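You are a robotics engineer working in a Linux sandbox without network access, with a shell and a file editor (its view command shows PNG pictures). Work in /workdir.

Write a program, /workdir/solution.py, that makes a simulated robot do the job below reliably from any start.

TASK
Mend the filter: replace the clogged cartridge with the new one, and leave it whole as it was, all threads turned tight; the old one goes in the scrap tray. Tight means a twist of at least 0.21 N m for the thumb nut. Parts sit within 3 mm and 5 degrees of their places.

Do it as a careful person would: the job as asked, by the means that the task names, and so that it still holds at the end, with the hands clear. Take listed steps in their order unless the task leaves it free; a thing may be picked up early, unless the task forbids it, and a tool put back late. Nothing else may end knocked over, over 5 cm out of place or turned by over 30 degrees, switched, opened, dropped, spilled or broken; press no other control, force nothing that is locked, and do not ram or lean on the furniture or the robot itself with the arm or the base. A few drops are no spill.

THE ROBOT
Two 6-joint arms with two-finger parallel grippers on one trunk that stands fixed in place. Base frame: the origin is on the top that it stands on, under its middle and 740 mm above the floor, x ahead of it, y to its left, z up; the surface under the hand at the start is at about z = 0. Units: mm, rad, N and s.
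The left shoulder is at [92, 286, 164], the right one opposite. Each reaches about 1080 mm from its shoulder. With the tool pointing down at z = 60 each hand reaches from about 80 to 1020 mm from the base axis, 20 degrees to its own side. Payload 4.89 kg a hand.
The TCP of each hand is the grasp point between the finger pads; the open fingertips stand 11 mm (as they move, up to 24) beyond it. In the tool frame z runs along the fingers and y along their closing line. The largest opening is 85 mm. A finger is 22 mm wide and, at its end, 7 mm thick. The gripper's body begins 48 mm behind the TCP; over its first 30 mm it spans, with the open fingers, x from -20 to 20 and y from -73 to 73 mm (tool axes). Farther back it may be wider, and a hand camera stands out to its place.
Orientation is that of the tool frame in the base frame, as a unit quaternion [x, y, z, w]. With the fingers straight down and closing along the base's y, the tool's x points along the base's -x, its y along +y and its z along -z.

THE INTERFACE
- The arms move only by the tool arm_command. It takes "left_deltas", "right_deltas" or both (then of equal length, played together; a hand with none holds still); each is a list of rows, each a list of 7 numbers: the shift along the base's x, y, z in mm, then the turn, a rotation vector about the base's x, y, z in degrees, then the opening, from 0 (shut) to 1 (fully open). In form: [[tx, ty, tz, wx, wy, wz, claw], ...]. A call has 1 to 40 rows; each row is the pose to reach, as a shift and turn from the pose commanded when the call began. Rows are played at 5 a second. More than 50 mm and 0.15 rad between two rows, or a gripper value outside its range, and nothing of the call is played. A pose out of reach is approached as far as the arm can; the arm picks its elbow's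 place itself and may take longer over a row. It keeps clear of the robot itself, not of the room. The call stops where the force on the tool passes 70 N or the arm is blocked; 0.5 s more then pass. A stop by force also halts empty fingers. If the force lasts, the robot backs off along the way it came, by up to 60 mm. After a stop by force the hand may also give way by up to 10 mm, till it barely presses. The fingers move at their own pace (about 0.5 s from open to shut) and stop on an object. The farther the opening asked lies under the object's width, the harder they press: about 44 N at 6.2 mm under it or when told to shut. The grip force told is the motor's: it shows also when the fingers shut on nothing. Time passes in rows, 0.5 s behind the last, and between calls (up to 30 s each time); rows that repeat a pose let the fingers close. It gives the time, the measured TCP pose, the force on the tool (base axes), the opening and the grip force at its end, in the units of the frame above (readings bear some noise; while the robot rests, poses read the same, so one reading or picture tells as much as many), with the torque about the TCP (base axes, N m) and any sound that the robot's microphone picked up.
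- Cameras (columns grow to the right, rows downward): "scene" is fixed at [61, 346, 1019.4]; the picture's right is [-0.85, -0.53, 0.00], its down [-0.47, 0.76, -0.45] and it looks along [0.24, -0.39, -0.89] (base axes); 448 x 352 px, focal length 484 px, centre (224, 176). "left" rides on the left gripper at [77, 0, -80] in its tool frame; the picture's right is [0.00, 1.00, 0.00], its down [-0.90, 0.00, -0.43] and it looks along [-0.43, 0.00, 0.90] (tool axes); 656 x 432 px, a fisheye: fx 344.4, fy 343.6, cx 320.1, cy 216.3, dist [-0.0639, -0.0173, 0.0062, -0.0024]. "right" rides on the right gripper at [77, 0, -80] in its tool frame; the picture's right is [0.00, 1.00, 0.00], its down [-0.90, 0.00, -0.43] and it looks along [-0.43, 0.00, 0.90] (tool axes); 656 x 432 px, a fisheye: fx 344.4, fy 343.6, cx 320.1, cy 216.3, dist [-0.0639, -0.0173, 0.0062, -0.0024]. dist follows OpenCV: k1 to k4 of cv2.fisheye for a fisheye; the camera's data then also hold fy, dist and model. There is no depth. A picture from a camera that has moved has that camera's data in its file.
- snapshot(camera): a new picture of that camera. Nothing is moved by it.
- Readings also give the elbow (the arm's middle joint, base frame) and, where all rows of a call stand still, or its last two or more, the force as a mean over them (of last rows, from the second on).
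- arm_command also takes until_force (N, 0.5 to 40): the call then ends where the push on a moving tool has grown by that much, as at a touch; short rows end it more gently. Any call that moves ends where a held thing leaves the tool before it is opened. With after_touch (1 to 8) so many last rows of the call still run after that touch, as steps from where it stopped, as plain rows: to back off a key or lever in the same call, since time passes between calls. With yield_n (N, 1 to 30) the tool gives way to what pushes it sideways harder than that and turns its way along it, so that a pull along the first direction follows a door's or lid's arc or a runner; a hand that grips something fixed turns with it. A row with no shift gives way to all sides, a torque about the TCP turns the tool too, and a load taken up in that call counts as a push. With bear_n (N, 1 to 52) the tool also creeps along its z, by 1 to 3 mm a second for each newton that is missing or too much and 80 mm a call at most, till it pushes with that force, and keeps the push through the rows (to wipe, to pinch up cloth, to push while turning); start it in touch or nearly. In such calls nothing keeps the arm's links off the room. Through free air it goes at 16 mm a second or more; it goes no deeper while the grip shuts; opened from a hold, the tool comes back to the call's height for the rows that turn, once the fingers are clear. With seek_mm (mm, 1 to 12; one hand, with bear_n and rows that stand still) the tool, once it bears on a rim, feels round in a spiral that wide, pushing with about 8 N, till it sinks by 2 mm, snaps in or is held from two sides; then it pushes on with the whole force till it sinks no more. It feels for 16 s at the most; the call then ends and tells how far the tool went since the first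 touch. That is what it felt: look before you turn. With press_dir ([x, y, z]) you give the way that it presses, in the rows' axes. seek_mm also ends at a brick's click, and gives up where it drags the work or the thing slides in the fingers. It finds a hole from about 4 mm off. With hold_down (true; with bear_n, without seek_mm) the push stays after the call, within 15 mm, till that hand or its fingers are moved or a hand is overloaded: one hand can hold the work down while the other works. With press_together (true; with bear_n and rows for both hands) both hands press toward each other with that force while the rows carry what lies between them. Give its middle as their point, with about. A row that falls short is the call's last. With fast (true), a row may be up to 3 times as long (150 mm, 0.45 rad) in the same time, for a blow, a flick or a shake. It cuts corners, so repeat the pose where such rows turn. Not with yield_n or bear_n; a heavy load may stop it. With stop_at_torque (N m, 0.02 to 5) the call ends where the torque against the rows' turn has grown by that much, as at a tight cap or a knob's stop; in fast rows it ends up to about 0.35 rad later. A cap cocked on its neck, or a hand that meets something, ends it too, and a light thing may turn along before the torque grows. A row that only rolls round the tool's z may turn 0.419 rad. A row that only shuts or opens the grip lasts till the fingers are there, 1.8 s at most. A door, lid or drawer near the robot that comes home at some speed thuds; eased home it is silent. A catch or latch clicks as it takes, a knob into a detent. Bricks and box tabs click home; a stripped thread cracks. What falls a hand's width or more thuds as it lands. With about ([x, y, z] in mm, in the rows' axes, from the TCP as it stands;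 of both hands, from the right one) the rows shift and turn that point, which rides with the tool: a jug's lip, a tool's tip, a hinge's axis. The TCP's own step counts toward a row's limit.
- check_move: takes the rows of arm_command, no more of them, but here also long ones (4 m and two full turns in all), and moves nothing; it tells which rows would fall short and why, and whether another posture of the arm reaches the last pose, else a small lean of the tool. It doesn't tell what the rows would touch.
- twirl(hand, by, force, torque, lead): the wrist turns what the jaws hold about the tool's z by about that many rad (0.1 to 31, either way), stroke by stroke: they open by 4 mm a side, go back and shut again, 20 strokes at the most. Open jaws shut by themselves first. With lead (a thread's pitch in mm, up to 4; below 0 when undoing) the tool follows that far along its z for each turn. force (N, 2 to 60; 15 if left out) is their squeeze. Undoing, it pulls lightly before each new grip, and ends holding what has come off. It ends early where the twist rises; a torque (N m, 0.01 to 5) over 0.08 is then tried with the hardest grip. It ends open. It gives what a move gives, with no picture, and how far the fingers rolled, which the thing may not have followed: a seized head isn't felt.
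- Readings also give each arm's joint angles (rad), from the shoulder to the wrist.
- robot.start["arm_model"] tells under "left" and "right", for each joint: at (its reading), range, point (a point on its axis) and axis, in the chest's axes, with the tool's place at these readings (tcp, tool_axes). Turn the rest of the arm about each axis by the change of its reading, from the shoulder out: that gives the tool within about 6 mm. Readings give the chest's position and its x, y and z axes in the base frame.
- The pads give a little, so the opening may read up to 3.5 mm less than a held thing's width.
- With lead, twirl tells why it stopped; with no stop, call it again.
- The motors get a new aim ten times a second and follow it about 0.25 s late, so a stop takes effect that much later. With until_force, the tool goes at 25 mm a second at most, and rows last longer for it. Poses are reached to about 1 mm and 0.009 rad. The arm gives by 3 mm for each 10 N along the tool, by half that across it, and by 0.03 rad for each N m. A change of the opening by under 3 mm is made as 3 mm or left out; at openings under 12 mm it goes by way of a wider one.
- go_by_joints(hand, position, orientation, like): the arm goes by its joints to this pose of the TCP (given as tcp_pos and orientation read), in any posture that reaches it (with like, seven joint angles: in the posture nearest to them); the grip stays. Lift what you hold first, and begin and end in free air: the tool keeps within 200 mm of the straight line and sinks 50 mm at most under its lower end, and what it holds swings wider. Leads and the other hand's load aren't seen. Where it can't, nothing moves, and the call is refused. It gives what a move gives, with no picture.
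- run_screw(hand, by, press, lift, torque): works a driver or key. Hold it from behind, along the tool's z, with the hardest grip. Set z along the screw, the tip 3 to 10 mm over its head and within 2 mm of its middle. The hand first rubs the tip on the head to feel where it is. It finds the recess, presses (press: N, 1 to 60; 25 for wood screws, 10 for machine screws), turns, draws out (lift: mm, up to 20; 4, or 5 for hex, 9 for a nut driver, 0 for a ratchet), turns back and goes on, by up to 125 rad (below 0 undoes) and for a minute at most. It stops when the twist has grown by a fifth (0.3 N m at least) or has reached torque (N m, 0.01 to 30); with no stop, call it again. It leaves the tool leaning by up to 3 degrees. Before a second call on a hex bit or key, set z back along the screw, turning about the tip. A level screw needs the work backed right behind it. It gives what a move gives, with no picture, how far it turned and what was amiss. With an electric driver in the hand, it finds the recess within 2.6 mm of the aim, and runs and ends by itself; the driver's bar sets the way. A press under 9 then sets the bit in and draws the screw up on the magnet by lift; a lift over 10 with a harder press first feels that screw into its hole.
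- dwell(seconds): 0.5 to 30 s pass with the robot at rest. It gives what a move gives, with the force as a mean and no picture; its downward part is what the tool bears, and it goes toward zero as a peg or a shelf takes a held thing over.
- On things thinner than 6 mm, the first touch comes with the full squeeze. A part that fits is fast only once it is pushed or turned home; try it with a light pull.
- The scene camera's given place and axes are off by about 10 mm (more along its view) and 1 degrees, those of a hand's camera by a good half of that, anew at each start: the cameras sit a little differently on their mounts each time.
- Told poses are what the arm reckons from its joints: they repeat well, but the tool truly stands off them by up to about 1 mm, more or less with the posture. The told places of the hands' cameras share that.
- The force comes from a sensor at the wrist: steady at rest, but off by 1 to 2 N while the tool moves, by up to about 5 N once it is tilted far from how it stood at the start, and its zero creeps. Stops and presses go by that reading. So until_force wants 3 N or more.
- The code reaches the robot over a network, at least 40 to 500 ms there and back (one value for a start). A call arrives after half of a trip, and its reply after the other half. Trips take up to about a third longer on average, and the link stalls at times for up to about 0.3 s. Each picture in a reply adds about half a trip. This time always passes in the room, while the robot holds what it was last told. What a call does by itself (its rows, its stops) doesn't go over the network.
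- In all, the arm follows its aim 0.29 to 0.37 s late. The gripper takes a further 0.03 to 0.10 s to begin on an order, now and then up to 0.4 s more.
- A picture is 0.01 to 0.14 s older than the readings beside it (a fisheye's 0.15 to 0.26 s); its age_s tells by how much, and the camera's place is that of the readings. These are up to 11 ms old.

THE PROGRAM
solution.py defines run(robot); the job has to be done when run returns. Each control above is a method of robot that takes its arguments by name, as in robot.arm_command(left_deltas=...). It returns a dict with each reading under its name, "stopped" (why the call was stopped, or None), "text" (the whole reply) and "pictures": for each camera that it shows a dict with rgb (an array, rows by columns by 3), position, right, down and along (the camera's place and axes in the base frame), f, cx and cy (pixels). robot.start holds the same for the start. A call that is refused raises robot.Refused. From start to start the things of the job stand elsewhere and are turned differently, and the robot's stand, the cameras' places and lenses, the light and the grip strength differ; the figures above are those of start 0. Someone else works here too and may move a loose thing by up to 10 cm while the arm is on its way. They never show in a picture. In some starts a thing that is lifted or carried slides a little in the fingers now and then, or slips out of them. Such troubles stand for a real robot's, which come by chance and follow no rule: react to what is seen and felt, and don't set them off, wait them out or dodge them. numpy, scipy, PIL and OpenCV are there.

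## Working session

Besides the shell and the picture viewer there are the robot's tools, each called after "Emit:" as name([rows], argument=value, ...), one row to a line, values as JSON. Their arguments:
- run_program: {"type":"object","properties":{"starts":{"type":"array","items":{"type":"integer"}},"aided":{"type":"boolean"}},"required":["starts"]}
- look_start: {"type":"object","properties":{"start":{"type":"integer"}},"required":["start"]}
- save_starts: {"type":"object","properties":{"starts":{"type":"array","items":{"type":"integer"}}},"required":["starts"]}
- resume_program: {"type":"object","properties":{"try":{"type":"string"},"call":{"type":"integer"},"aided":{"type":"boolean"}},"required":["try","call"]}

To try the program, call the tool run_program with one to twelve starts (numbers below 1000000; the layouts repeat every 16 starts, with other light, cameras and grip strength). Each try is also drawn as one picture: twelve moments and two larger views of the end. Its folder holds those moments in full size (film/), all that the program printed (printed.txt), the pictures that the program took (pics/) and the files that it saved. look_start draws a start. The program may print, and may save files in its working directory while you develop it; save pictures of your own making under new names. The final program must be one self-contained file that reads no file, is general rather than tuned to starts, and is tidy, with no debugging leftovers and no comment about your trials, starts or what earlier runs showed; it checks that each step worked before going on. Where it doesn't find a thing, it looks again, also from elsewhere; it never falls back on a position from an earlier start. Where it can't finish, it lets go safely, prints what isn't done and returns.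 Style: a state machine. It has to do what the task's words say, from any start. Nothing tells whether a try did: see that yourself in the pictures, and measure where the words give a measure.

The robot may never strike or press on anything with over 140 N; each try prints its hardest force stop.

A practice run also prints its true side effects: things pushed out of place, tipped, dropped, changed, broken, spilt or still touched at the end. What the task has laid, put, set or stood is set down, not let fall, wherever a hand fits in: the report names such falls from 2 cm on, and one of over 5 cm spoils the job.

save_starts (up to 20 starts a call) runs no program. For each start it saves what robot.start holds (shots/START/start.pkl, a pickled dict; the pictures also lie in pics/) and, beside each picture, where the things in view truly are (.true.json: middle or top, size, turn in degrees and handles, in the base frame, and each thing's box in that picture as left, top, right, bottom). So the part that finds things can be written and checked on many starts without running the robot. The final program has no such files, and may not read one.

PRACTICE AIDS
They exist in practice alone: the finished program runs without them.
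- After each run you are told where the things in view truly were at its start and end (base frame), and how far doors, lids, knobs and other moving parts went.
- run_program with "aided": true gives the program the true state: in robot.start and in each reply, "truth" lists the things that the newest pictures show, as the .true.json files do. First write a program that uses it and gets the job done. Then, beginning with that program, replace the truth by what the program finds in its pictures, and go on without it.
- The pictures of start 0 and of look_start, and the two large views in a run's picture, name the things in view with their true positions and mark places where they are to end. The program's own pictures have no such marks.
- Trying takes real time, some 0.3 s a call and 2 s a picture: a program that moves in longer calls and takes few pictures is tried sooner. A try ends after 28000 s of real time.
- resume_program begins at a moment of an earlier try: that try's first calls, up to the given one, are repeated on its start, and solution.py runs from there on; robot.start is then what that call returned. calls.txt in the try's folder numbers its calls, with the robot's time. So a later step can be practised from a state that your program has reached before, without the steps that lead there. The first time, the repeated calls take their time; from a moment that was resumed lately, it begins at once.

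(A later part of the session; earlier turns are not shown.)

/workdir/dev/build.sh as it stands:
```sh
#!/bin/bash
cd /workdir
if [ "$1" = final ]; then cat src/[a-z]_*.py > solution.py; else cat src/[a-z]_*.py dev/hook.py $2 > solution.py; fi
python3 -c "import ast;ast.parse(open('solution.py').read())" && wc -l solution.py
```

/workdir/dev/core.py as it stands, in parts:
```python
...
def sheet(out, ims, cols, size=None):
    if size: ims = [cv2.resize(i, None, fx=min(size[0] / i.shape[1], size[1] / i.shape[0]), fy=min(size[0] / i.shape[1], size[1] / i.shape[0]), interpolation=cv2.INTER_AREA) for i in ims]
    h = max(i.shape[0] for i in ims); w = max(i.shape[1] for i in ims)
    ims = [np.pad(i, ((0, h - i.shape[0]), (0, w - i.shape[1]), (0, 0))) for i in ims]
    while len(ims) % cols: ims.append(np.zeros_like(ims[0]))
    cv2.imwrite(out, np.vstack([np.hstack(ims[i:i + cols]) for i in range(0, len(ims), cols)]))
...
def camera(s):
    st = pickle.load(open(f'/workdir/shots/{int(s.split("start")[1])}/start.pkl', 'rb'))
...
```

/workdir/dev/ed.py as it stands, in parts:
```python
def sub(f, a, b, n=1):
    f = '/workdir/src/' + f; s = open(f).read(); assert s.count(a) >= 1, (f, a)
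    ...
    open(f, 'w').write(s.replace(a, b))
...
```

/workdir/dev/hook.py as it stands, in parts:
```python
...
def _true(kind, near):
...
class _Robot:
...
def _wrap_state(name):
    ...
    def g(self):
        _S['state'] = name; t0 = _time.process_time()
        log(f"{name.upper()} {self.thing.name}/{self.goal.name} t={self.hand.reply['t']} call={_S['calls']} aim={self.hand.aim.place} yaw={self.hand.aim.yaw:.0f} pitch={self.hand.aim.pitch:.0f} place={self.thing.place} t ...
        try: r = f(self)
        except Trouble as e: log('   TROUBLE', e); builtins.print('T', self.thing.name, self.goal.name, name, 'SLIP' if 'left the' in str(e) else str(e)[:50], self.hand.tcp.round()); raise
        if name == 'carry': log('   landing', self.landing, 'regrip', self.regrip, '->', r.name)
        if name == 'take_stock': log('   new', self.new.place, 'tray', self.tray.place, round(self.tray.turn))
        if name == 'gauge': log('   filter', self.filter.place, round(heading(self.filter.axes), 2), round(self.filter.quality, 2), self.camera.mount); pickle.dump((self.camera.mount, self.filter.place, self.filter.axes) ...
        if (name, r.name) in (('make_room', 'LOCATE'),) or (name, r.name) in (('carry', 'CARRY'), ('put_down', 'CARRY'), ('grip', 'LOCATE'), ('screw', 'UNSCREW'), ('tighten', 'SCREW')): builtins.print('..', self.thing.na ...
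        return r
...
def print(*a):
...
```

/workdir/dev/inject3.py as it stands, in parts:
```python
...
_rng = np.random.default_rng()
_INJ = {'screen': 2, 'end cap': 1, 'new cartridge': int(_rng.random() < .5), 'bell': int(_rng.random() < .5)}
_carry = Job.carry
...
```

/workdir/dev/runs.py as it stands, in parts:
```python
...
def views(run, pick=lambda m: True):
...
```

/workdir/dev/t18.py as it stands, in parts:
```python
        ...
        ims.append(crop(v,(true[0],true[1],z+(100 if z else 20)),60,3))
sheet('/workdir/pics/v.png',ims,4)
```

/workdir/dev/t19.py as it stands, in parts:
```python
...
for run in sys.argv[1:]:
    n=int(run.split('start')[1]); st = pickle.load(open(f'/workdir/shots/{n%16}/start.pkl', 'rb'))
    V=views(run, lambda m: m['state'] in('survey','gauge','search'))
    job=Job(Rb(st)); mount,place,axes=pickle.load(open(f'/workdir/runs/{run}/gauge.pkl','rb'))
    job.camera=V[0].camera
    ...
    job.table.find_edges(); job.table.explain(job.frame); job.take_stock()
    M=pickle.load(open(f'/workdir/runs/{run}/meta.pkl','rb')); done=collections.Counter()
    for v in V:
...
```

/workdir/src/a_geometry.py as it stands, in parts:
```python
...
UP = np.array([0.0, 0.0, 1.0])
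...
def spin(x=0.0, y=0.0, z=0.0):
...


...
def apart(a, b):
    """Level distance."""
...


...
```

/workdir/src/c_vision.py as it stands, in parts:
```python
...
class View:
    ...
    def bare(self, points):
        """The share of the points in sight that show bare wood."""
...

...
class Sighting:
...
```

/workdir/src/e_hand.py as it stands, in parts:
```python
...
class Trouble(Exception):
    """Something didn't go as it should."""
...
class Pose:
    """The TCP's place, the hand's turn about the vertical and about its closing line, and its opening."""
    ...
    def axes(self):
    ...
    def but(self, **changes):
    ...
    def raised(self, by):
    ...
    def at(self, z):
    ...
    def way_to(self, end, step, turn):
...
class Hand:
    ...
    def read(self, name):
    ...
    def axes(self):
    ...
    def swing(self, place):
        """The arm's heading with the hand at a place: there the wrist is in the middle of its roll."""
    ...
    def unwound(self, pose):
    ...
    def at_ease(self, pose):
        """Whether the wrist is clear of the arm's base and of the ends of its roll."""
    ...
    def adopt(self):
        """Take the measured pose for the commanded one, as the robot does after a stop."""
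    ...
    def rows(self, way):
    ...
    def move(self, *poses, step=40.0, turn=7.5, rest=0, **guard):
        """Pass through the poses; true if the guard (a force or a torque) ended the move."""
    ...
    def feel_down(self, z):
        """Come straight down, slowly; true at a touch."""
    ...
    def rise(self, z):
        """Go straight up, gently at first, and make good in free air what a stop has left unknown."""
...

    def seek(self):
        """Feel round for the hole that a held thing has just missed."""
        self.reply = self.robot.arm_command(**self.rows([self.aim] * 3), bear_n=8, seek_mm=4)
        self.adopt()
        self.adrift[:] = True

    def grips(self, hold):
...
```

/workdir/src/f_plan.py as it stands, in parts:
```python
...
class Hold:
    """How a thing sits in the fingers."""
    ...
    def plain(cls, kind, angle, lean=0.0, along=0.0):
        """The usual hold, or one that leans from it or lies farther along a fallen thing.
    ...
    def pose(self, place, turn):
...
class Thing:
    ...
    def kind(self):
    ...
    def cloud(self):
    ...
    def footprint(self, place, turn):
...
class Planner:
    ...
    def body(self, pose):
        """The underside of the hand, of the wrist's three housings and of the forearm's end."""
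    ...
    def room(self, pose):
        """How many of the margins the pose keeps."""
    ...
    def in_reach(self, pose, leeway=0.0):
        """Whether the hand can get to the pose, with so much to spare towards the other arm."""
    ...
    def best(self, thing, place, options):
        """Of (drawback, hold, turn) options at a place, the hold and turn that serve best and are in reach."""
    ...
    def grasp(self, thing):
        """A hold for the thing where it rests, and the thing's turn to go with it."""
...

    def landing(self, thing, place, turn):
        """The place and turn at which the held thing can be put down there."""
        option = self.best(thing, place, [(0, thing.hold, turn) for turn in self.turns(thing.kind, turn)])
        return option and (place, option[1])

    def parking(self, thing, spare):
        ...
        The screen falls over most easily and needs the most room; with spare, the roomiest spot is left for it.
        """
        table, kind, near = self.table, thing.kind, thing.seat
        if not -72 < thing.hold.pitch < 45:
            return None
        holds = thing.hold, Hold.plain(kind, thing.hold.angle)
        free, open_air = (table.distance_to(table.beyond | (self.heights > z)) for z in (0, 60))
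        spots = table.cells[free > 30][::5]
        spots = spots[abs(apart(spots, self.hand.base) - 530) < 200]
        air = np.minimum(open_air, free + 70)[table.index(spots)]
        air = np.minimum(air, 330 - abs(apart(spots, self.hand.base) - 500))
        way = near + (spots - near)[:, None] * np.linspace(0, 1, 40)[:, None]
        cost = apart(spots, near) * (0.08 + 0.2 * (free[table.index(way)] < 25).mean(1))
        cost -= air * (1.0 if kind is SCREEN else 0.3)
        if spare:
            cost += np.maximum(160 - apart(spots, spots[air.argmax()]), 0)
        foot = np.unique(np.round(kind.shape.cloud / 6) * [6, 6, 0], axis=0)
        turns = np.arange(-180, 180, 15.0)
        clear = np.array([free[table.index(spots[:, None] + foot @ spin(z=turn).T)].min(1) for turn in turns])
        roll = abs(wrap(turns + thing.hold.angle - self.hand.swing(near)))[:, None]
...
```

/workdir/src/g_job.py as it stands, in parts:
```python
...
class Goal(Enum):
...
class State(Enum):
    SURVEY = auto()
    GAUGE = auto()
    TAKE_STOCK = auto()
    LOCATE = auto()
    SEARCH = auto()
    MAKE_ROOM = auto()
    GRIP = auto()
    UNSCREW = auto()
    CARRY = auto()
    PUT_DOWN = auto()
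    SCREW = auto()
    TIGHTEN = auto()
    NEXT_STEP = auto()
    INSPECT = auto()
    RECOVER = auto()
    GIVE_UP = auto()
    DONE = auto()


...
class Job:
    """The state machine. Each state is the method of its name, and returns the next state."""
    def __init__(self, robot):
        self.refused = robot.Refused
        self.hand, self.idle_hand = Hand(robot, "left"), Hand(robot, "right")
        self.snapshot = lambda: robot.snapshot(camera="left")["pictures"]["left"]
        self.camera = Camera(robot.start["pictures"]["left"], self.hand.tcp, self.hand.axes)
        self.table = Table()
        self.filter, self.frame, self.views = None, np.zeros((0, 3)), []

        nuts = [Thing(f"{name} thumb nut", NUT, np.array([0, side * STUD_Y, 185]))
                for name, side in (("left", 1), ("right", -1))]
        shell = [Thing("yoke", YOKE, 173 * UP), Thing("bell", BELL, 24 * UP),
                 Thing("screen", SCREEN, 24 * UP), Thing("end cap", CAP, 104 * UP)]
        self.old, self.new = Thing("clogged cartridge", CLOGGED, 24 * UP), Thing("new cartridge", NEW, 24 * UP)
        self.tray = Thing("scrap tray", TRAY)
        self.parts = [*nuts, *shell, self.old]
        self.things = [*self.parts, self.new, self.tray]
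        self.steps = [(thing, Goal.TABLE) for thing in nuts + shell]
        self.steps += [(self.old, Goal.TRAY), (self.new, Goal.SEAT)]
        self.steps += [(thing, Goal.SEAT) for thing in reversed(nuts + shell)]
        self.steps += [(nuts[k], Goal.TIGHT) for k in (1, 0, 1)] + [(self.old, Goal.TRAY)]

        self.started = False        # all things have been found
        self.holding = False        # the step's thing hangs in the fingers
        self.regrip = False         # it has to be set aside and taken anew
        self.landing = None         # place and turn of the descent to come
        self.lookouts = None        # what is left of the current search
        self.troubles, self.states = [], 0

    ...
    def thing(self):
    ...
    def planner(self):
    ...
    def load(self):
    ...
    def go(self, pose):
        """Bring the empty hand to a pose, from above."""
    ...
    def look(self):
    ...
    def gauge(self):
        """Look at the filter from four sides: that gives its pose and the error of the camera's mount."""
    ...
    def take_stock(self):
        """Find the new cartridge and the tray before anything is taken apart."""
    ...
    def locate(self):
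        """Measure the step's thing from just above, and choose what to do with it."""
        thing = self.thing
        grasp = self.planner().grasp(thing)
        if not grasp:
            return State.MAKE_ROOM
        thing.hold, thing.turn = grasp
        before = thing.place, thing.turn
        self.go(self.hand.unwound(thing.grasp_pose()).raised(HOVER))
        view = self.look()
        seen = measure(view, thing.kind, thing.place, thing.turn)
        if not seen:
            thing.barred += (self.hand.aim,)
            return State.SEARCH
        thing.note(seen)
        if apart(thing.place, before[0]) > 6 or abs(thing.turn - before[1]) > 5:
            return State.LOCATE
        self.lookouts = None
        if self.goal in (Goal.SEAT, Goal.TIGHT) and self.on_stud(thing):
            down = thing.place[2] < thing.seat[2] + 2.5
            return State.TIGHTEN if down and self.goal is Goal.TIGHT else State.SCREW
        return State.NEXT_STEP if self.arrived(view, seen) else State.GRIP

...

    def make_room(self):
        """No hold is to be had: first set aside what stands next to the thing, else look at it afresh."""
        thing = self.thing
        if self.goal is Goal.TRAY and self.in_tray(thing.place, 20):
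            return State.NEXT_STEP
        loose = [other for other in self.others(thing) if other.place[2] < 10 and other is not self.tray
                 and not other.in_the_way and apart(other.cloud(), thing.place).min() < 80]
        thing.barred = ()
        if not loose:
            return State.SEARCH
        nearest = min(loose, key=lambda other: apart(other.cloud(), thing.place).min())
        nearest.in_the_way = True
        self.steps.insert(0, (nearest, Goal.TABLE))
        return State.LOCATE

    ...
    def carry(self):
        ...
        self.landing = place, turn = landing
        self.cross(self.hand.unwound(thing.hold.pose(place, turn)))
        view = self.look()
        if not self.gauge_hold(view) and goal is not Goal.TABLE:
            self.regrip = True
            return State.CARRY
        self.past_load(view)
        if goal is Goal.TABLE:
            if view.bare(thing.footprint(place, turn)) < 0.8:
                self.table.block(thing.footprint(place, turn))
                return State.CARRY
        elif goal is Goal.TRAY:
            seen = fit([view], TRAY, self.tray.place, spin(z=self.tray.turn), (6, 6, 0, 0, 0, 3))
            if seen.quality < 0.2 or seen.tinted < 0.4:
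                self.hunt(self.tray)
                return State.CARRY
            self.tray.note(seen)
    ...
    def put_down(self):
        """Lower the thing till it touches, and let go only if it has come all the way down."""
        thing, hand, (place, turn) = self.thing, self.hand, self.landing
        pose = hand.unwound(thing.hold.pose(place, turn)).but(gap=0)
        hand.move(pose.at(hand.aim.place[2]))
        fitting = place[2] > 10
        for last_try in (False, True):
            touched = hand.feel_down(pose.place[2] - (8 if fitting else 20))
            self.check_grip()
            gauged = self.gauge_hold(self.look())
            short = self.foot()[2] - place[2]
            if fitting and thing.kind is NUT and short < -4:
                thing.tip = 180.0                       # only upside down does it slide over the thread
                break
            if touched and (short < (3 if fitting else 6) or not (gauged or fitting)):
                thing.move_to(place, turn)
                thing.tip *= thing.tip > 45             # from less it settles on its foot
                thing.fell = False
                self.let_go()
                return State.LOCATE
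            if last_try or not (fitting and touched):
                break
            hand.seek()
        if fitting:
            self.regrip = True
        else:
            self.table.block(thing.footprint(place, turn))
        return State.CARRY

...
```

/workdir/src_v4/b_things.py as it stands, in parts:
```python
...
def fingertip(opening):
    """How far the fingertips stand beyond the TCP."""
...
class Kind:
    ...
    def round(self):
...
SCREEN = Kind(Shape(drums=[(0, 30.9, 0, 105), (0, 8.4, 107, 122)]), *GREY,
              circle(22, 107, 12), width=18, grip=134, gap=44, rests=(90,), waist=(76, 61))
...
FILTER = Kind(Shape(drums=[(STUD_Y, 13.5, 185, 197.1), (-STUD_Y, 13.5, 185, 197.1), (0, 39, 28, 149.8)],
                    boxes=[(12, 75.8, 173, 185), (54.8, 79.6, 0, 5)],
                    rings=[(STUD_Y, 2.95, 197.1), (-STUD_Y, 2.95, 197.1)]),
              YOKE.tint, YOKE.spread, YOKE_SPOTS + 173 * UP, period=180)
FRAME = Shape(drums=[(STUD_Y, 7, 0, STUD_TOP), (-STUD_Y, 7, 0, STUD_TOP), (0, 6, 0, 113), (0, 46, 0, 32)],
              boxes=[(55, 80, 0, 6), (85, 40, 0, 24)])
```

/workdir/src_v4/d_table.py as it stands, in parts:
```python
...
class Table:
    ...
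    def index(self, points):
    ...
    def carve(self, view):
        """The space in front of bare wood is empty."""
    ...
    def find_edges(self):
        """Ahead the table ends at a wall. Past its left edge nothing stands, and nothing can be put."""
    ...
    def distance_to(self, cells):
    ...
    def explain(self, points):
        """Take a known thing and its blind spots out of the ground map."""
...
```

```bash
cd /workdir/dev && cat > rebuild.py <<'E'
from runs import *
import os
class Rb:
    Refused = KeyError
    def __init__(s, st): s.start = st
def rebuild(run, upto=None):
    n=int(run.split('start')[1]); st = pickle.load(open(f'/workdir/shots/{n%16}/start.pkl', 'rb'))
    M=pickle.load(open(f'/workdir/runs/{run}/meta.pkl','rb'))
    upto = upto or M[-1]['call']
    V=views(run, lambda m: m['state'] in('survey','gauge','search') and m['call']<=upto)
    job=Job(Rb(st)); mount,place,axes=pickle.load(open(f'/workdir/runs/{run}/gauge.pkl','rb'))
    job.camera=V[0].camera
    job.hand.reaches = lambda *p: 222 < apart(p[-1].wrist, job.hand.base) < 800
    whole = job.filter = Sighting(FILTER, place, axes, 1, 1, 1, None); job.frame = whole.place + FRAME.cloud @ whole.axes.T
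    for t in (*job.parts, job.new): t.seat = whole.place + whole.axes @ t.seat
    job.views=[v for v in V if v.m['state']!='search']
    for v in job.views: job.table.carve(v)
    job.table.find_edges(); job.table.explain(job.frame); job.take_stock()
    for v in V:
        if v.m['state']=='search': job.table.carve(v)
    for t in job.parts+[job.new]:
        last=[k for k in M if k['call']<=upto and k['thing']==t.name]
        if last: t.place,t.turn,t.tip=last[-1]['place'],last[-1]['turn'],last[-1]['tip']
        elif t is not job.new: t.place=t.seat
    return job, V
def heat(job, H, marks=(), zoom=None, fx=3):
    im = cv2.applyColorMap((H / 270 * 255).astype(np.uint8), cv2.COLORMAP_JET); im[H == 0] = 255; im[job.table.beyond] = 160
    for B, c in marks: im[job.table.index(B)] = c
    if zoom is not None:
        i, j = job.table.index(zoom); im = cv2.getRectSubPix(im, (100, 100), (float(j), float(i)))
    return cv2.resize(im[::-1, ::-1], None, fx=fx, fy=fx, interpolation=cv2.INTER_NEAREST)
E
cat > t20.py <<'E'
from rebuild import *
ims=[]
for run,name,place,turn,upto in [('024_start1','screen',(514.4,208.4),-89,313),('024_start5','screen',(404.1,-14.1),-193,395),('024_start15','screen',(430.3,173.2),-85,290),('024_start10','new cartridge',(223.1,-123.1),56,214),('024_start13','new cartridge',(197,-113),42,None)]:
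    job,V=rebuild(run,upto); t=[t for t in job.things if t.name==name][0]; t.place=np.array([*place,0.]); t.turn=turn; t.tip=90; job.steps=[(t,Goal.SEAT)]
    P=job.planner(); print(run, P.grasp(t)); best=[]
    for angle in (180,0):
      for lean in range(-100,100,5):
        for shift in (0,-22,-44):
            h=Hold.plain(t.kind,angle,lean,shift)
            if not -72<h.pitch<60: continue
            p=job.hand.unwound(h.pose(t.place,t.turn)); pts=P.body(p); bad=P.layers[0][job.table.index(pts)]>=pts[:,2]
            best.append((bad.sum(),angle,h.pitch,shift,job.hand.at_ease(p),round(p.yaw-job.hand.swing(p.place)),pts[bad]))
    best.sort(key=lambda b:b[0])
    for b in best[:3]: print('   ',b[:6], b[6].mean(0).round() if b[0] else '')
    b=[b for b in best if b[4]][0]; print('   at ease',b[:6], b[6].mean(0).round() if b[0] else '')
    ims.append(heat(job,P.heights,[(t.cloud(),(0,160,0)),(b[6],(255,0,255))],t.place,4))
sheet('/workdir/pics/v.png', ims, 3, size=(400,400))
E
python3 t20.py
```

```text
024_start1 None
    (np.int64(57), 180, -70, -44, np.True_, 94) [567. 273.  38.]
    (np.int64(57), 180, -65, -44, np.True_, 94) [567. 272.  40.]
    (np.int64(57), 180, -60, -44, np.True_, 94) [567. 272.  41.]
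   at ease (np.int64(57), 180, -70, -44, np.True_, 94) [567. 273.  38.]
024_start5 None
    (np.int64(34), 0, -55, 0, np.False_, -155) [371.  51.  56.]
    (np.int64(37), 0, -60, 0, np.False_, -155) [363.  46.  54.]
    (np.int64(38), 0, -40, 0, np.False_, -155) [380.  46.  66.]
   at ease (np.int64(53), 180, 40, 0, np.True_, 25) [360.  42.  59.]
024_start15 None
    (np.int64(22), 180, 40, 0, np.True_, 112) [502. 154.  67.]
    (np.int64(22), 180, 45, 0, np.True_, 112) [502. 149.  64.]
    (np.int64(22), 0, -45, 0, np.True_, -68) [502. 149.  64.]
   at ease (np.int64(22), 180, 40, 0, np.True_, 112) [502. 154.  67.]
024_start10 None
    (np.int64(1), 180, -40, -44, np.True_, -62) [ 153. -111.   60.]
    (np.int64(2), 180, -40, -22, np.True_, -62) [ 153. -112.   58.]
    (np.int64(3), 180, -35, -44, np.True_, -62) [ 149. -112.   67.]
   at ease (np.int64(1), 180, -40, -44, np.True_, -62) [ 153. -111.   60.]
024_start13 None
    (np.int64(13), 180, 25, 0, np.True_, -77) [206.  -7.  89.]
    (np.int64(13), 180, 30, 0, np.True_, -77) [217.  11.  97.]
    (np.int64(14), 0, -30, 0, np.True_, 103) [213.   3.  99.]
   at ease (np.int64(13), 180, 25, 0, np.True_, -77) [206.  -7.  89.]
```

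View /workdir/pics/v.png

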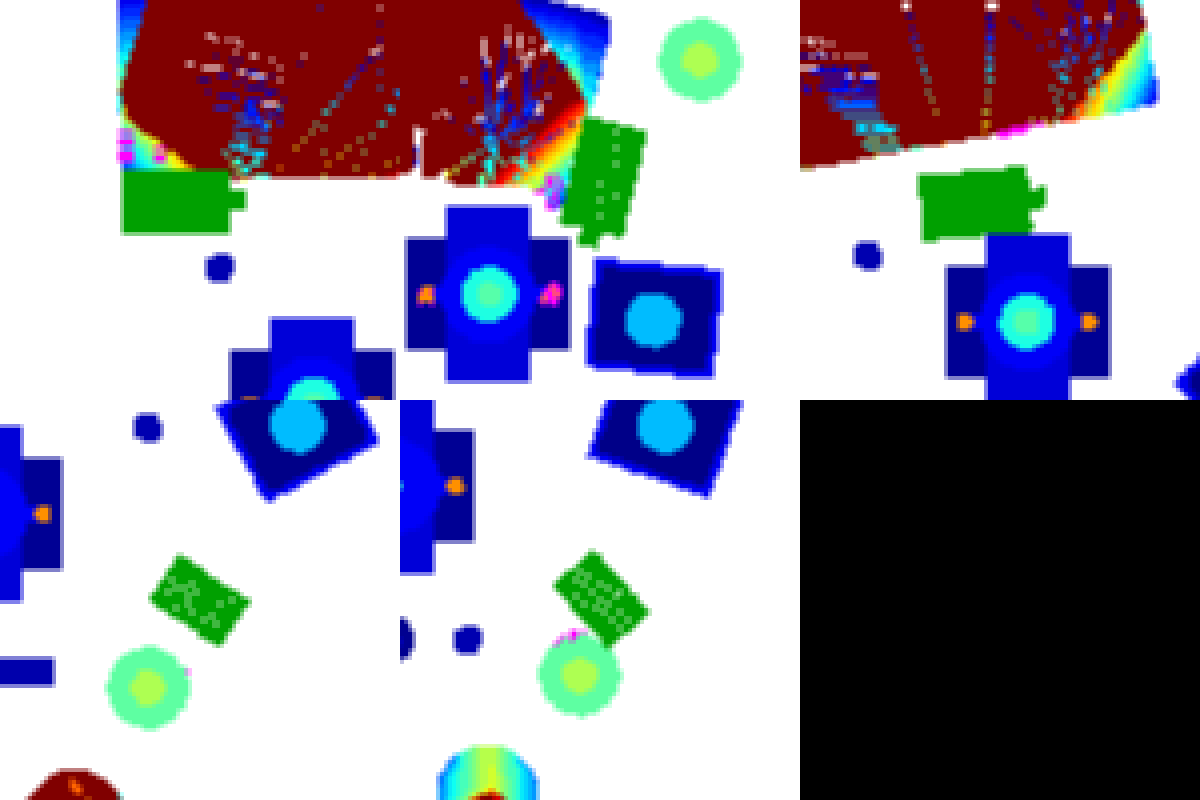

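```bash
cd /workdir/dev && python3 - <<'E'
import json,glob
for n in (0,1,5,15):
    for f in glob.glob(f'/workdir/shots/{n}/pics/*scene*.true.json'):
        d=json.load(open(f)); d=d if isinstance(d,list) else d.get('things',d)
        for t in d:
            if 'filter leaflet' in t['name']: print(n,t)
E
cat slips.py | head -20; python3 slips.py $(ls ../runs | grep -E '^0(12|13|14|15|16|20)_') | cut -c1-150
```

```text
0 {'name': 'filter leaflet', 'centre': [621.0, 53.0, 133.0], 'size': [420.0, 193.0, 265.0], 'yaw': -90.0, 'tilt': 0, 'foot_top_z': [0.0, 265.0], 'box': [0, 20, 174, 259]}
1 {'name': 'filter leaflet', 'centre': [634.0, 76.0, 133.0], 'size': [420.0, 193.0, 265.0], 'yaw': -89.0, 'tilt': 0, 'foot_top_z': [0.0, 265.0], 'box': [142, 28, 297, 126]}
5 {'name': 'filter leaflet', 'centre': [538.0, 202.0, 133.0], 'size': [420.0, 193.0, 265.0], 'yaw': -104.0, 'tilt': 0, 'foot_top_z': [0.0, 265.0], 'box': [20, 112, 179, 307]}
15 {'name': 'filter leaflet', 'centre': [584.0, 240.0, 133.0], 'size': [420.0, 193.0, 265.0], 'yaw': -80.0, 'tilt': 0, 'foot_top_z': [0.0, 265.0], 'box': [98, 49, 231, 151]}
import re,glob,sys
for d in sorted(sum((glob.glob(f'/workdir/runs/{r}_start*') for r in sys.argv[1:]),[])):
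    try: L=open(d+'/log.txt').read().split('\n')
    except: continue
    state=''
    for i,l in enumerate(L):
        if l[:1].isupper() and not l.startswith(('RECOVER','SEARCH')): state=l
        if 'TROUBLE' in l and 'left the' in l:
            tcp=next((re.search(r'tcp (\[.*?\])',k).group(1) for k in L[i-1:i-3:-1] if 'tcp [' in k),'?')
            tr=next((k.split('TRUE')[1] for k in L[i+1:i+40] if 'TRUE' in k and ('spot' in k or 'fit' in k)),'?')
            print(d.split('/')[-1][:14].ljust(14),state.split(' t=')[0][:30].ljust(30),'from',re.sub(r'\s+',' ',re.search(r'aim=(\[.*?\])',state).group(1)),'stop',tcp,'->',tr)
```

```bash
cd /workdir/dev && python3 slips.py 012 013 014 015 016 020 | awk '{ $1=substr($1,1,3) substr($1,10); print}' | sed -e 's/from \[[^]]*\]//; s/CARRY //; s/\.0//g' | grep -v 'nut\|yoke' | cut -c1-130; python3 slips.py 012 013 014 015 016 020 | wc -l; ls -d ../runs/0{12,13,14,15,16,20}_* | wc -l
```

```text
015103 end cap/SEAT  stop [670.9, 253.4, 95.6] -> [667, 257] z0 tilt 0 yaw 167
015106 end cap/SEAT  stop [481.5, 303, 134.7] -> [480, 304] z0 tilt 0 yaw -178
015108 clogged cartridge/TRAY  stop [311.8, 93.4, 257] -> [311, 94] z24 tilt 0 yaw -89
015108 clogged cartridge/TRAY  stop [310.2, 94.7, 291.3] -> [309, 95] z24 tilt 0 yaw -87
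015111 clogged cartridge/TRAY  stop [312, 144, 170.6] -> [310, 145] z24 tilt 0 yaw -90
016109 screen/SEAT  stop [599.8, 344, 278.2] -> [622, 238] z-11 tilt 88 yaw -171
016113 end cap/SEAT  stop [149.6, 75.7, 100.6] -> [146, 76] z0 tilt 0 yaw -179
016115 end cap/SEAT  stop [436.2, 202.4, 111.5] -> [435, 203] z0 tilt 0 yaw -178
016115 screen/SEAT  stop [600.8, 351.3, 203.1] -> [599, 351] z0 tilt 0 yaw -176
016117 PUT_DOWN end cap/TABLE  stop [312.9, -224.6, 59.2] -> [313, -225] z0 tilt 0 yaw 107
016118 end cap/TABLE  stop [277.3, -46.2, 244.6] -> [281, -29] z0 tilt 0 yaw 172
020109 PUT_DOWN bell/TABLE  stop [124.9, 95.1, 172.4] -> [125, 96] z0 tilt 0 yaw -177
020109 screen/TABLE  stop [309.8, 94.6, 266.1] -> [311, 94] z24 tilt 0 yaw -85
020109 PUT_DOWN screen/TABLE  stop [499.9, 364.2, 250] -> [582, 438] z-3 tilt 90 yaw 132
020109 bell/SEAT  stop [262.4, 93.8, 367.3] -> [195, 94] z0 tilt 0 yaw -176
020118 PUT_DOWN end cap/TABLE  stop [436.1, 208.1, 173.4] -> [429, 206] z0 tilt 0 yaw -150
020129 screen/TABLE  stop [131.6, 96.6, 348.1] -> [135, 107] z0 tilt 0 yaw -174
020131 screen/SEAT  stop [573.4, 343.9, 266] -> [619, 258] z-9 tilt 90 yaw -152
35
55
```

```bash
cd /workdir/dev && python3 - <<'E'
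from rebuild import *
V=views('024_start1', lambda m: m['state']=='search' and m['call'] in (310,313))
V2=views('024_start15', lambda m: m['state']=='search' and m['call'] in (287,290))
ims=[np.ascontiguousarray(v.picture['rgb'][::-1,::-1,::-1]) for v in (V[1],V2[1])]
cv2.imwrite('/workdir/pics/v.png', np.hstack(ims))
E
```

```text
(no output)
```

View /workdir/pics/v.png

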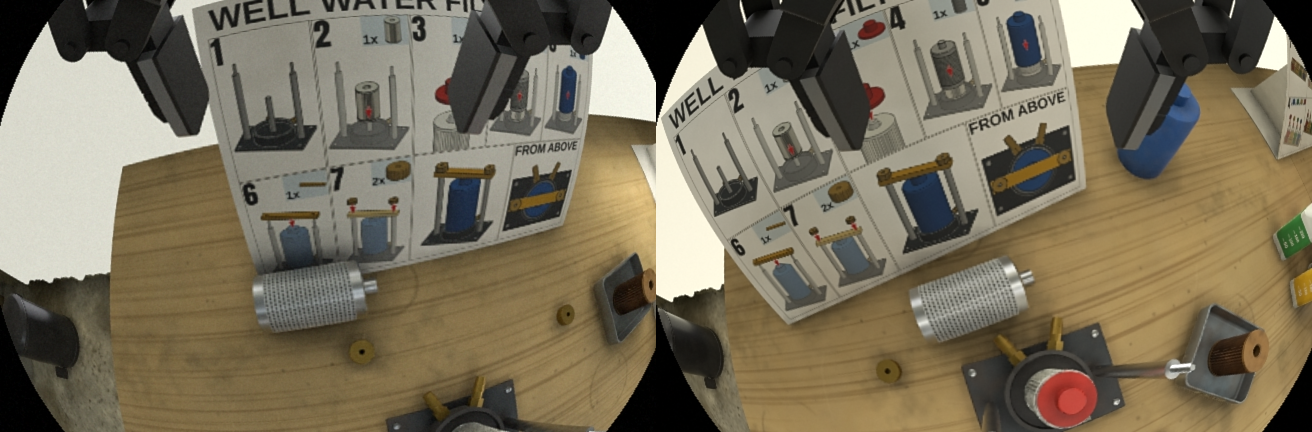

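```bash
cd /workdir/dev && cat > mkresume.py <<'E'
# mkresume.py RUN CALL THING X Y TURN TIP : writes dev/blob.py, to go on from that call of that run
from rebuild import *
import sys, base64, zlib
run, call, name = sys.argv[1], int(sys.argv[2]), sys.argv[3]; x, y, turn, tip = map(float, sys.argv[4:8])
job, V = rebuild(run, call)
st = pickle.load(open(f'/workdir/shots/{int(run.split("start")[1])%16}/start.pkl', 'rb'))
st = {k: v for k, v in st.items() if k not in ('pictures', 'truth')}
t = [t for t in job.things if t.name == name][0]; t.place, t.turn, t.tip = np.array([x, y, 0]), turn, int(tip)
M = [m for m in pickle.load(open(f'/workdir/runs/{run}/meta.pkl', 'rb')) if m['call'] <= call]
i = job.steps.index((t, Goal[M[-1]['goal']]))
for u, g in job.steps[:i]:
    if g is Goal.SEAT: u.place, u.tip = u.seat, 0
D = dict(start=st, cam=job.camera.__dict__, table={k: v for k, v in job.table.__dict__.items() if k != 'cells'}, filter=(job.filter.place, job.filter.axes), step=i,
         things={u.name: (u.seat, u.place, u.turn, u.tip) for u in job.things})
open('blob.py', 'w').write('_BLOB = %r\n' % base64.b64encode(zlib.compress(pickle.dumps(D))) + '''
import base64, zlib
_D = pickle.loads(zlib.decompress(base64.b64decode(_BLOB)))
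def resumed(robot):
    R = _Robot(robot); pic = R.snapshot(camera='left'); r = R.dwell(seconds=0.5)
    R.start = {**_D['start'], **r, 'pictures': pic['pictures']}
    job = _S['job'] = Job(R); job.camera.__dict__.update(_D['cam']); job.table.__dict__.update(_D['table'])
    job.filter = Sighting(FILTER, *_D['filter'], 1, 1, 1, None); job.frame = job.filter.place + FRAME.cloud @ job.filter.axes.T
    for u in job.things: u.seat, u.place, u.turn, u.tip = _D['things'][u.name]
    job.steps = job.steps[_D['step']:]; job.started = True
    return job
def run(robot):
    job = resumed(robot); first = job.steps[0]; job.steps = [first, job.steps[-1]]
    _ns = Job.next_step
    Job.next_step = lambda self: (builtins.print('STEP DONE'), State.DONE)[1] if self.steps[0] == first else _ns(self)
    job.survey = job.locate
    job.run()
''')
E
python3 mkresume.py 024_start1 313 screen 514.4 208.4 -89 90 && cp blob.py blob1.py && cat > exp.py <<'E'
def run(robot):
    job = resumed(robot); t, hand = job.thing, job.hand
    ax = spin(z=t.turn)[:, 0]; top = t.place - 23 * ax + 61 * UP
    pose = hand.unwound(Pose(top + fingertip(0) * UP, t.turn + 90, 0, 0))
    builtins.print(pose)
    job.go(pose.raised(15)); builtins.print(hand.feel_down(pose.place[2] - 10), hand.tcp, hand.read('contact_force'))
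    for d in (-30 * ax, -30 * ax, np.array([-15, 0, 0]), np.array([-15, 0, 0]), np.array([-15, 0, 0])):
        end = hand.aim.but(place=hand.aim.place + d)
        hand.move(end, step=6)
        job.look(); builtins.print(hand.tcp, hand.read('contact_force'), _true(SCREEN, top))
    hand.rise(200); job.look(); builtins.print(_true(SCREEN, top))
E
cd .. && cat dev/blob1.py dev/exp.py > /tmp/x.py && dev/build.sh dev /tmp/x.py
```

```text
1530 solution.py
```

Emit:
resume_program(try="024_start1", call=313, aided=true)

```text
start 1: the program ran to its end; ended at 735 s after 17 calls; force stops 0; side effects: none; picture: runs/025_start1/film.png
truly, at the start (base frame, mm): new cartridge middle [266.0, -130.0, 40.0], turned -146.0 degrees; blue filter bell middle [310.0, 95.0, 98.0], turned -90.0 degrees; yellow yoke middle [310.0, 95.0, 179.0], turned -90.0 degrees; thumb nut middle [310.0, 157.0, 191.0], turned -90.0 degrees; thumb nut middle [310.0, 33.0, 191.0], turned -90.0 degrees; scrap tray top [394.0, -230.0, 4.0], turned -83.0 degrees; filter leaflet middle [634.0, 76.0, 133.0], turned -89.0 degrees; scrap tray middle [394.0, -230.0, 15.0], turned -83.0 degrees; green bottle middle [335.0, -370.0, 64.0], turned -87.0 degrees
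truly, at the end (base frame, mm): new cartridge middle [311.0, 94.0, 64.0], turned -116.0 degrees; red end cap middle [311.0, 95.0, 115.0], turned 180.0 degrees; steel screen middle [514.0, 224.0, 31.0], turned -179.0 degrees; blue filter bell middle [141.0, -87.0, 74.0], turned 136.0 degrees; yellow yoke middle [152.0, 93.0, 6.0], turned -90.0 degrees; thumb nut middle [448.0, 188.0, 7.0], turned -121.0 degrees; thumb nut middle [416.0, -89.0, 7.0], turned -111.0 degrees; clogged cartridge middle [393.0, -230.0, 44.0], turned -90.0 degrees; scrap tray top [394.0, -230.0, 4.0], turned -83.0 degrees; filter leaflet middle [635.0, 76.0, 133.0], turned -89.0 degrees; red bottle middle [330.0, -460.0, 64.0], turned -84.0 degrees; green bottle middle [335.0, -370.0, 64.0], turned -87.0 degrees; blue bottle middle [235.0, -460.0, 64.0], turned -94.0 degrees; yellow bottle middle [240.0, -370.0, 64.0], turned -99.0 degrees; bottle leaflet middle [579.0, -705.0, 133.0], turned -90.0 degrees
Pose(place=array([514. , 231.4,  85.4]), yaw=np.float64(1.0000000000000098), pitch=0, gap=0)
True [514.6 231.8  85.9] [0.  0.  1.3]
[513.6 261.6  85.7] [ 0.1 -0.7  0.1] TRUE [514.0, 223.0] z-5.0 tilt 90 yaw -179.0
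[513.8 291.8  85.5] [ 0.4 -0.6  0. ] TRUE [514.0, 224.0] z-5.0 tilt 90 yaw -179.0
[498.5 291.3  85.5] [ 0.4 -0.4 -0.4] TRUE [514.0, 224.0] z-5.0 tilt 90 yaw -179.0
[484.1 291.3  85.6] [0.3 0.  0.1] TRUE [514.0, 224.0] z-5.0 tilt 90 yaw -179.0
[468.8 291.3  85.7] [ 0.5 -0.1 -0.3] TRUE [514.0, 224.0] z-5.0 tilt 90 yaw -179.0
TRUE [514.0, 224.0] z-5.0 tilt 90 yaw -179.0
```

```bash
cd /workdir && sed -i 's/hand.move(end, step=6)/hand.move(end, step=6, bear_n=10); hand.adopt()/' dev/exp.py && cat dev/blob1.py dev/exp.py > /tmp/x.py && dev/build.sh dev /tmp/x.py
```

```text
1530 solution.py
```

Emit:
resume_program(try="024_start1", call=313, aided=true)

```text
start 1: the program ran to its end; ended at 735 s after 17 calls; force stops 0; side effects: none; picture: runs/026_start1/film.png
truly, at the start (base frame, mm): new cartridge middle [266.0, -130.0, 40.0], turned -146.0 degrees; blue filter bell middle [310.0, 95.0, 98.0], turned -90.0 degrees; yellow yoke middle [310.0, 95.0, 179.0], turned -90.0 degrees; thumb nut middle [310.0, 157.0, 191.0], turned -90.0 degrees; thumb nut middle [310.0, 33.0, 191.0], turned -90.0 degrees; scrap tray top [394.0, -230.0, 4.0], turned -83.0 degrees; filter leaflet middle [634.0, 76.0, 133.0], turned -89.0 degrees; scrap tray middle [394.0, -230.0, 15.0], turned -83.0 degrees; green bottle middle [335.0, -370.0, 64.0], turned -87.0 degrees
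truly, at the end (base frame, mm): new cartridge middle [311.0, 94.0, 64.0], turned -116.0 degrees; red end cap middle [311.0, 95.0, 115.0], turned 180.0 degrees; steel screen middle [485.0, 280.0, 31.0], turned -179.0 degrees; blue filter bell middle [141.0, -87.0, 74.0], turned 136.0 degrees; yellow yoke middle [152.0, 93.0, 6.0], turned -90.0 degrees; thumb nut middle [448.0, 188.0, 7.0], turned -121.0 degrees; thumb nut middle [416.0, -89.0, 7.0], turned -111.0 degrees; clogged cartridge middle [393.0, -230.0, 44.0], turned -90.0 degrees; scrap tray top [394.0, -230.0, 4.0], turned -83.0 degrees; filter leaflet middle [635.0, 76.0, 133.0], turned -89.0 degrees; red bottle middle [330.0, -460.0, 64.0], turned -84.0 degrees; green bottle middle [335.0, -370.0, 64.0], turned -87.0 degrees; blue bottle middle [235.0, -460.0, 64.0], turned -94.0 degrees; yellow bottle middle [240.0, -370.0, 64.0], turned -99.0 degrees; bottle leaflet middle [579.0, -705.0, 133.0], turned -90.0 degrees
Pose(place=array([514. , 231.4,  85.4]), yaw=np.float64(1.0000000000000098), pitch=0, gap=0)
True [514.9 232.1  85.9] [0.2 0.4 1.8]
[515.1 260.6  85.2] [ 0.3 -4.8 10.7] TRUE [512.0, 250.0] z-6.0 tilt 90 yaw -179.0
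[514.6 290.7  84.9] [-0.6 -4.7 10.5] TRUE [512.0, 279.0] z-6.0 tilt 90 yaw -179.0
[500.1 290.6  85.9] [ 0. -3. 13.] TRUE [505.0, 279.0] z-1.0 tilt 90 yaw -179.0
[485.2 291.   84.9] [ 1. -2.  8.] TRUE [498.0, 280.0] z-8.0 tilt 90 yaw -179.0
[469.5 290.8  83.4] [-1.2 -2.4  8. ] TRUE [490.0, 279.0] z-12.0 tilt 90 yaw -179.0
TRUE [485.0, 280.0] z-13.0 tilt 90 yaw -179.0
```

```bash
cd /workdir && python3 - <<'E'
import sys; sys.path.insert(0,'dev')
from ed import *
sub('e_hand.py', '''    def seek(self):
        """Feel round for the hole that a held thing has just missed."""
        self.reply = self.robot.arm_command(**self.rows([self.aim] * 3), bear_n=8, seek_mm=4)
        self.adopt()
        self.adrift[:] = True
''', '''    def bear(self, way, **push):
        """Keep up a push along the way; the robot chooses where exactly the hand ends."""
        self.reply = self.robot.arm_command(**self.rows(way), **push)
        self.adopt()
        self.adrift[:] = True
''')
sub('g_job.py', "            hand.seek()\n", "            hand.bear([hand.aim] * 3, bear_n=8, seek_mm=4)      # feel round for the hole\n")
sub('f_plan.py', '''    def landing(self, thing, place, turn):''', '''    def drag(self, thing):
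        """Where shut fingers can press on a fallen thing, and pull it along its axis to where it can be held."""
        cloud, axis = thing.kind.shape.cloud, spin(z=thing.turn)[:, 0]
        top = thing.place + cloud[:, 0].mean() * axis + cloud[:, 2].max() * UP
        presses = [Pose(top, thing.turn + side, pitch, 0) for pitch in (0, -15, 15, -30, 30) for side in (-90, 90)]
        presses = [self.hand.unwound(pose.but(place=top - fingertip(0) * pose.axes[:, 2])) for pose in presses]
        for length, way in product(range(30, 301, 30), (axis, -axis)):
            lane = top + np.outer(np.ptp(cloud[:, 0]) / 2 + np.arange(length), way)
            moved = replace(thing, place=thing.place + length * way, barred=())
            if self.layers[-1][self.table.index(lane)].any() or not self.grasp(moved):
                continue
            for start in presses:
                end = start.but(place=start.place + length * way)
                free = all(self.hand.at_ease(pose) and self.room(pose) for pose in start.way_to(end, 10, 1))
                if free and self.in_reach(start) and self.in_reach(end):
                    return start, end
        return None

    def landing(self, thing, place, turn):''')
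sub('f_plan.py', '''        spots = spots[abs(apart(spots, self.hand.base) - 530) < 200]
''', '''        spots = spots[abs(apart(spots, self.hand.base) - 530) < 200]
        if thing.in_the_way:
            spots = spots[apart(spots, thing.place) > 120]
''')
sub('g_job.py', "    MAKE_ROOM = auto()\n", "    DRAG = auto()\n    MAKE_ROOM = auto()\n")
sub('g_job.py', '''        if not grasp:
            return State.MAKE_ROOM
''', '''        if not grasp:
            return State.DRAG if thing.tip else State.MAKE_ROOM
''')
sub('g_job.py', '''    def make_room(self):''', '''    def drag(self):
        """The thing has fallen where it can't be held: press on it and pull it into the open."""
        hand, drag = self.hand, self.planner().drag(self.thing)
        if not drag:
            return State.MAKE_ROOM
        start, end = drag
        self.go(start.raised(12))
        if not hand.feel_down(start.place[2] - 10):
            raise Trouble(f"the {self.thing.name} isn't under the fingers")
        hand.bear(hand.aim.way_to(end.at(hand.aim.place[2]), 8, 1), bear_n=10, press_dir=[0, 0, -1])
        self.lookouts = None
        return State.SEARCH

    def make_room(self):''')
sub('g_job.py', '''            if view.bare(thing.footprint(place, turn)) < 0.8:''', '''            if abs(thing.hold.pitch) < 45 and view.bare(thing.footprint(place, turn)) < 0.8:''')
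E
sed -i "s/(('make_room', 'LOCATE'),)/(('make_room', 'LOCATE'), ('drag', 'SEARCH'))/" dev/hook.py
dev/build.sh dev; cd dev; cat > t21.py <<'E'
# Monte Carlo: the screen lies anywhere near its parking spot or the filter, mostly against something
from rebuild import *
import collections; np.random.seed(2); C=collections.Counter(); ims=[]
for run in ['024_start1','024_start5','024_start15','024_start10','024_start13','024_start9']:
    M=pickle.load(open(f'/workdir/runs/{run}/meta.pkl','rb')); upto=[m['call'] for m in M if m['thing']=='new cartridge'][0]
    job,V=rebuild(run,upto); t=[t for t in job.things if t.name=='screen'][0]; keep=t.place; job.new.place=job.new.seat; job.steps=[(t,Goal.SEAT)]
    P=job.planner(); free=job.table.distance_to(P.heights>1); marks=[]
    for k in range(40):
        a=np.random.uniform(0,360); t.tip,t.turn=90,np.random.uniform(0,360); src=keep+np.random.choice([0,0,.3,.5])*(t.seat-keep); ok=None
        for r in np.arange(0,np.random.uniform(80,260),4):
            t.place=(src+r*spin(z=a)[:,0])*[1,1,0]
            if free[job.table.index(t.cloud())].min()>0: ok=t.place
            elif ok is not None: break
        if ok is None: continue
        t.place=ok; t0=time.time()
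        res='off' if job.table.beyond[job.table.index(ok)] else 'grasp' if P.grasp(t) else 'drag' if P.drag(t) else 'bad'
        C[res]+=1; C['maxtime']=max(C['maxtime'],round(time.time()-t0))
        if res in('bad','drag'):
            c=t.kind.shape.cloud[:,0]; marks.append((t.place+np.outer(np.arange(c.min(),c.max(),2),spin(z=t.turn)[:,0]),(255,0,255) if res=='bad' else (0,160,0)))
    ims.append(heat(job,P.heights,marks,None,2)[:, 40:480])
print(C); sheet('/workdir/pics/v.png', ims, 3, size=(440,400))
E
time python3 t21.py
```

```text
1535 solution.py
Counter({'grasp': 173, 'drag': 17, 'off': 9, 'bad': 8, 'maxtime': 3})
real	1m31.279s
user	1m26.089s
sys	0m8.768s
```

View /workdir/pics/v.png

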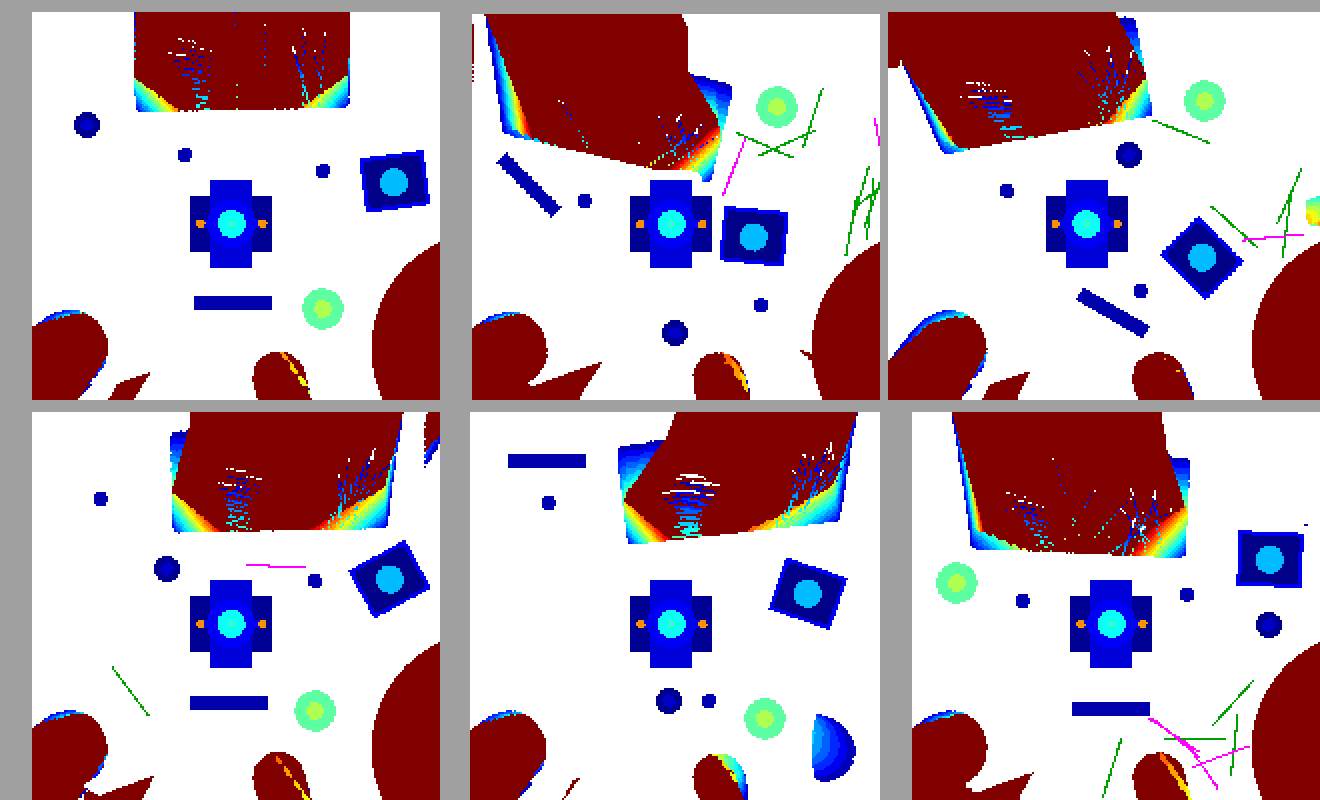

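```bash
cd /workdir/dev && python3 mkresume.py 024_start15 290 screen 430.3 173.2 -85 90 && cp blob.py blob15.py && python3 mkresume.py 024_start10 214 "new cartridge" 223.1 -123.1 56 90 && cp blob.py blob10.py && python3 mkresume.py 024_start5 395 screen 404.1 -14.1 -193 90 && cp blob.py blob5.py && python3 mkresume.py 024_start9 215 "new cartridge" 243.6 -175.8 47 90 && cp blob.py blob9.py && python3 mkresume.py 022_start0 159 screen 169.8 350.5 -128 90 && cp blob.py blob0.py && cd .. && dev/build.sh dev dev/blob1.py
```

```text
1553 solution.py
```

Emit:
resume_program(try="024_start1", call=313, aided=true)

```text
start 1: the program ran to its end; ended at 893 s after 87 calls; force stops 0; side effects: none; picture: runs/027_start1/film.png
truly, at the start (base frame, mm): new cartridge middle [266.0, -130.0, 40.0], turned -146.0 degrees; blue filter bell middle [310.0, 95.0, 98.0], turned -90.0 degrees; yellow yoke middle [310.0, 95.0, 179.0], turned -90.0 degrees; thumb nut middle [310.0, 157.0, 191.0], turned -90.0 degrees; thumb nut middle [310.0, 33.0, 191.0], turned -90.0 degrees; scrap tray top [394.0, -230.0, 4.0], turned -83.0 degrees; filter leaflet middle [634.0, 76.0, 133.0], turned -89.0 degrees; scrap tray middle [394.0, -230.0, 15.0], turned -83.0 degrees; green bottle middle [335.0, -370.0, 64.0], turned -87.0 degrees
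truly, at the end (base frame, mm): steel screen middle [311.0, 95.0, 86.0], turned 26.0 degrees; blue filter bell middle [141.0, -87.0, 74.0], turned 136.0 degrees; yellow yoke middle [152.0, 93.0, 6.0], turned -90.0 degrees; thumb nut middle [448.0, 188.0, 7.0], turned -121.0 degrees; thumb nut middle [416.0, -89.0, 7.0], turned -111.0 degrees; clogged cartridge middle [393.0, -230.0, 44.0], turned -90.0 degrees; scrap tray top [394.0, -230.0, 4.0], turned -83.0 degrees; filter leaflet middle [639.0, 76.0, 133.0], turned -90.0 degrees; red bottle middle [330.0, -460.0, 64.0], turned -84.0 degrees; green bottle middle [335.0, -370.0, 64.0], turned -87.0 degrees; scrap tray middle [394.0, -230.0, 15.0], turned -83.0 degrees; blue bottle middle [235.0, -460.0, 64.0], turned -94.0 degrees; yellow bottle middle [240.0, -370.0, 64.0], turned -99.0 degrees; bottle leaflet middle [579.0, -705.0, 133.0], turned -90.0 degrees
.. screen drag -> SEARCH
.. screen drag -> SEARCH
STEP DONE
```

```bash
cd /workdir && dev/build.sh dev dev/blob15.py
```

```text
1553 solution.py
```

Emit:
resume_program(try="024_start15", call=290, aided=true)

```text
start 15: the program ran to its end; ended at 757 s after 140 calls; force stops 0; side effects: none; picture: runs/028_start15/film.png
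truly, at the start (base frame, mm): new cartridge middle [393.0, -16.0, 40.0], turned -45.0 degrees; blue filter bell middle [310.0, 145.0, 98.0], turned -90.0 degrees; yellow yoke middle [310.0, 145.0, 179.0], turned -90.0 degrees; thumb nut middle [310.0, 207.0, 191.0], turned -90.0 degrees; thumb nut middle [310.0, 83.0, 191.0], turned -90.0 degrees; scrap tray top [244.0, -86.0, 4.0], turned -135.0 degrees; filter leaflet middle [584.0, 240.0, 133.0], turned -80.0 degrees; green bottle middle [335.0, -320.0, 64.0], turned -87.0 degrees; red bottle middle [330.0, -410.0, 64.0], turned -84.0 degrees
truly, at the end (base frame, mm): steel screen middle [311.0, 144.0, 86.0], turned 71.0 degrees; blue filter bell middle [557.0, -93.0, 74.0], turned -180.0 degrees; yellow yoke middle [132.0, 92.0, 6.0], turned -120.0 degrees; thumb nut middle [376.0, 304.0, 7.0], turned -106.0 degrees; thumb nut middle [176.0, 36.0, 7.0], turned -105.0 degrees; clogged cartridge middle [243.0, -87.0, 44.0], turned -90.0 degrees; scrap tray top [244.0, -86.0, 4.0], turned -135.0 degrees; filter leaflet middle [585.0, 240.0, 133.0], turned -79.0 degrees; scrap tray middle [244.0, -86.0, 15.0], turned -135.0 degrees; red bottle middle [330.0, -410.0, 64.0], turned -84.0 degrees; green bottle middle [335.0, -320.0, 64.0], turned -87.0 degrees; bottle leaflet middle [579.0, -655.0, 133.0], turned -90.0 degrees; blue bottle middle [235.0, -410.0, 64.0], turned -94.0 degrees; yellow bottle middle [240.0, -320.0, 64.0], turned -99.0 degrees
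.. screen drag -> SEARCH
STEP DONE
```

```bash
cd /workdir && dev/build.sh dev dev/blob10.py
```

```text
1553 solution.py
```

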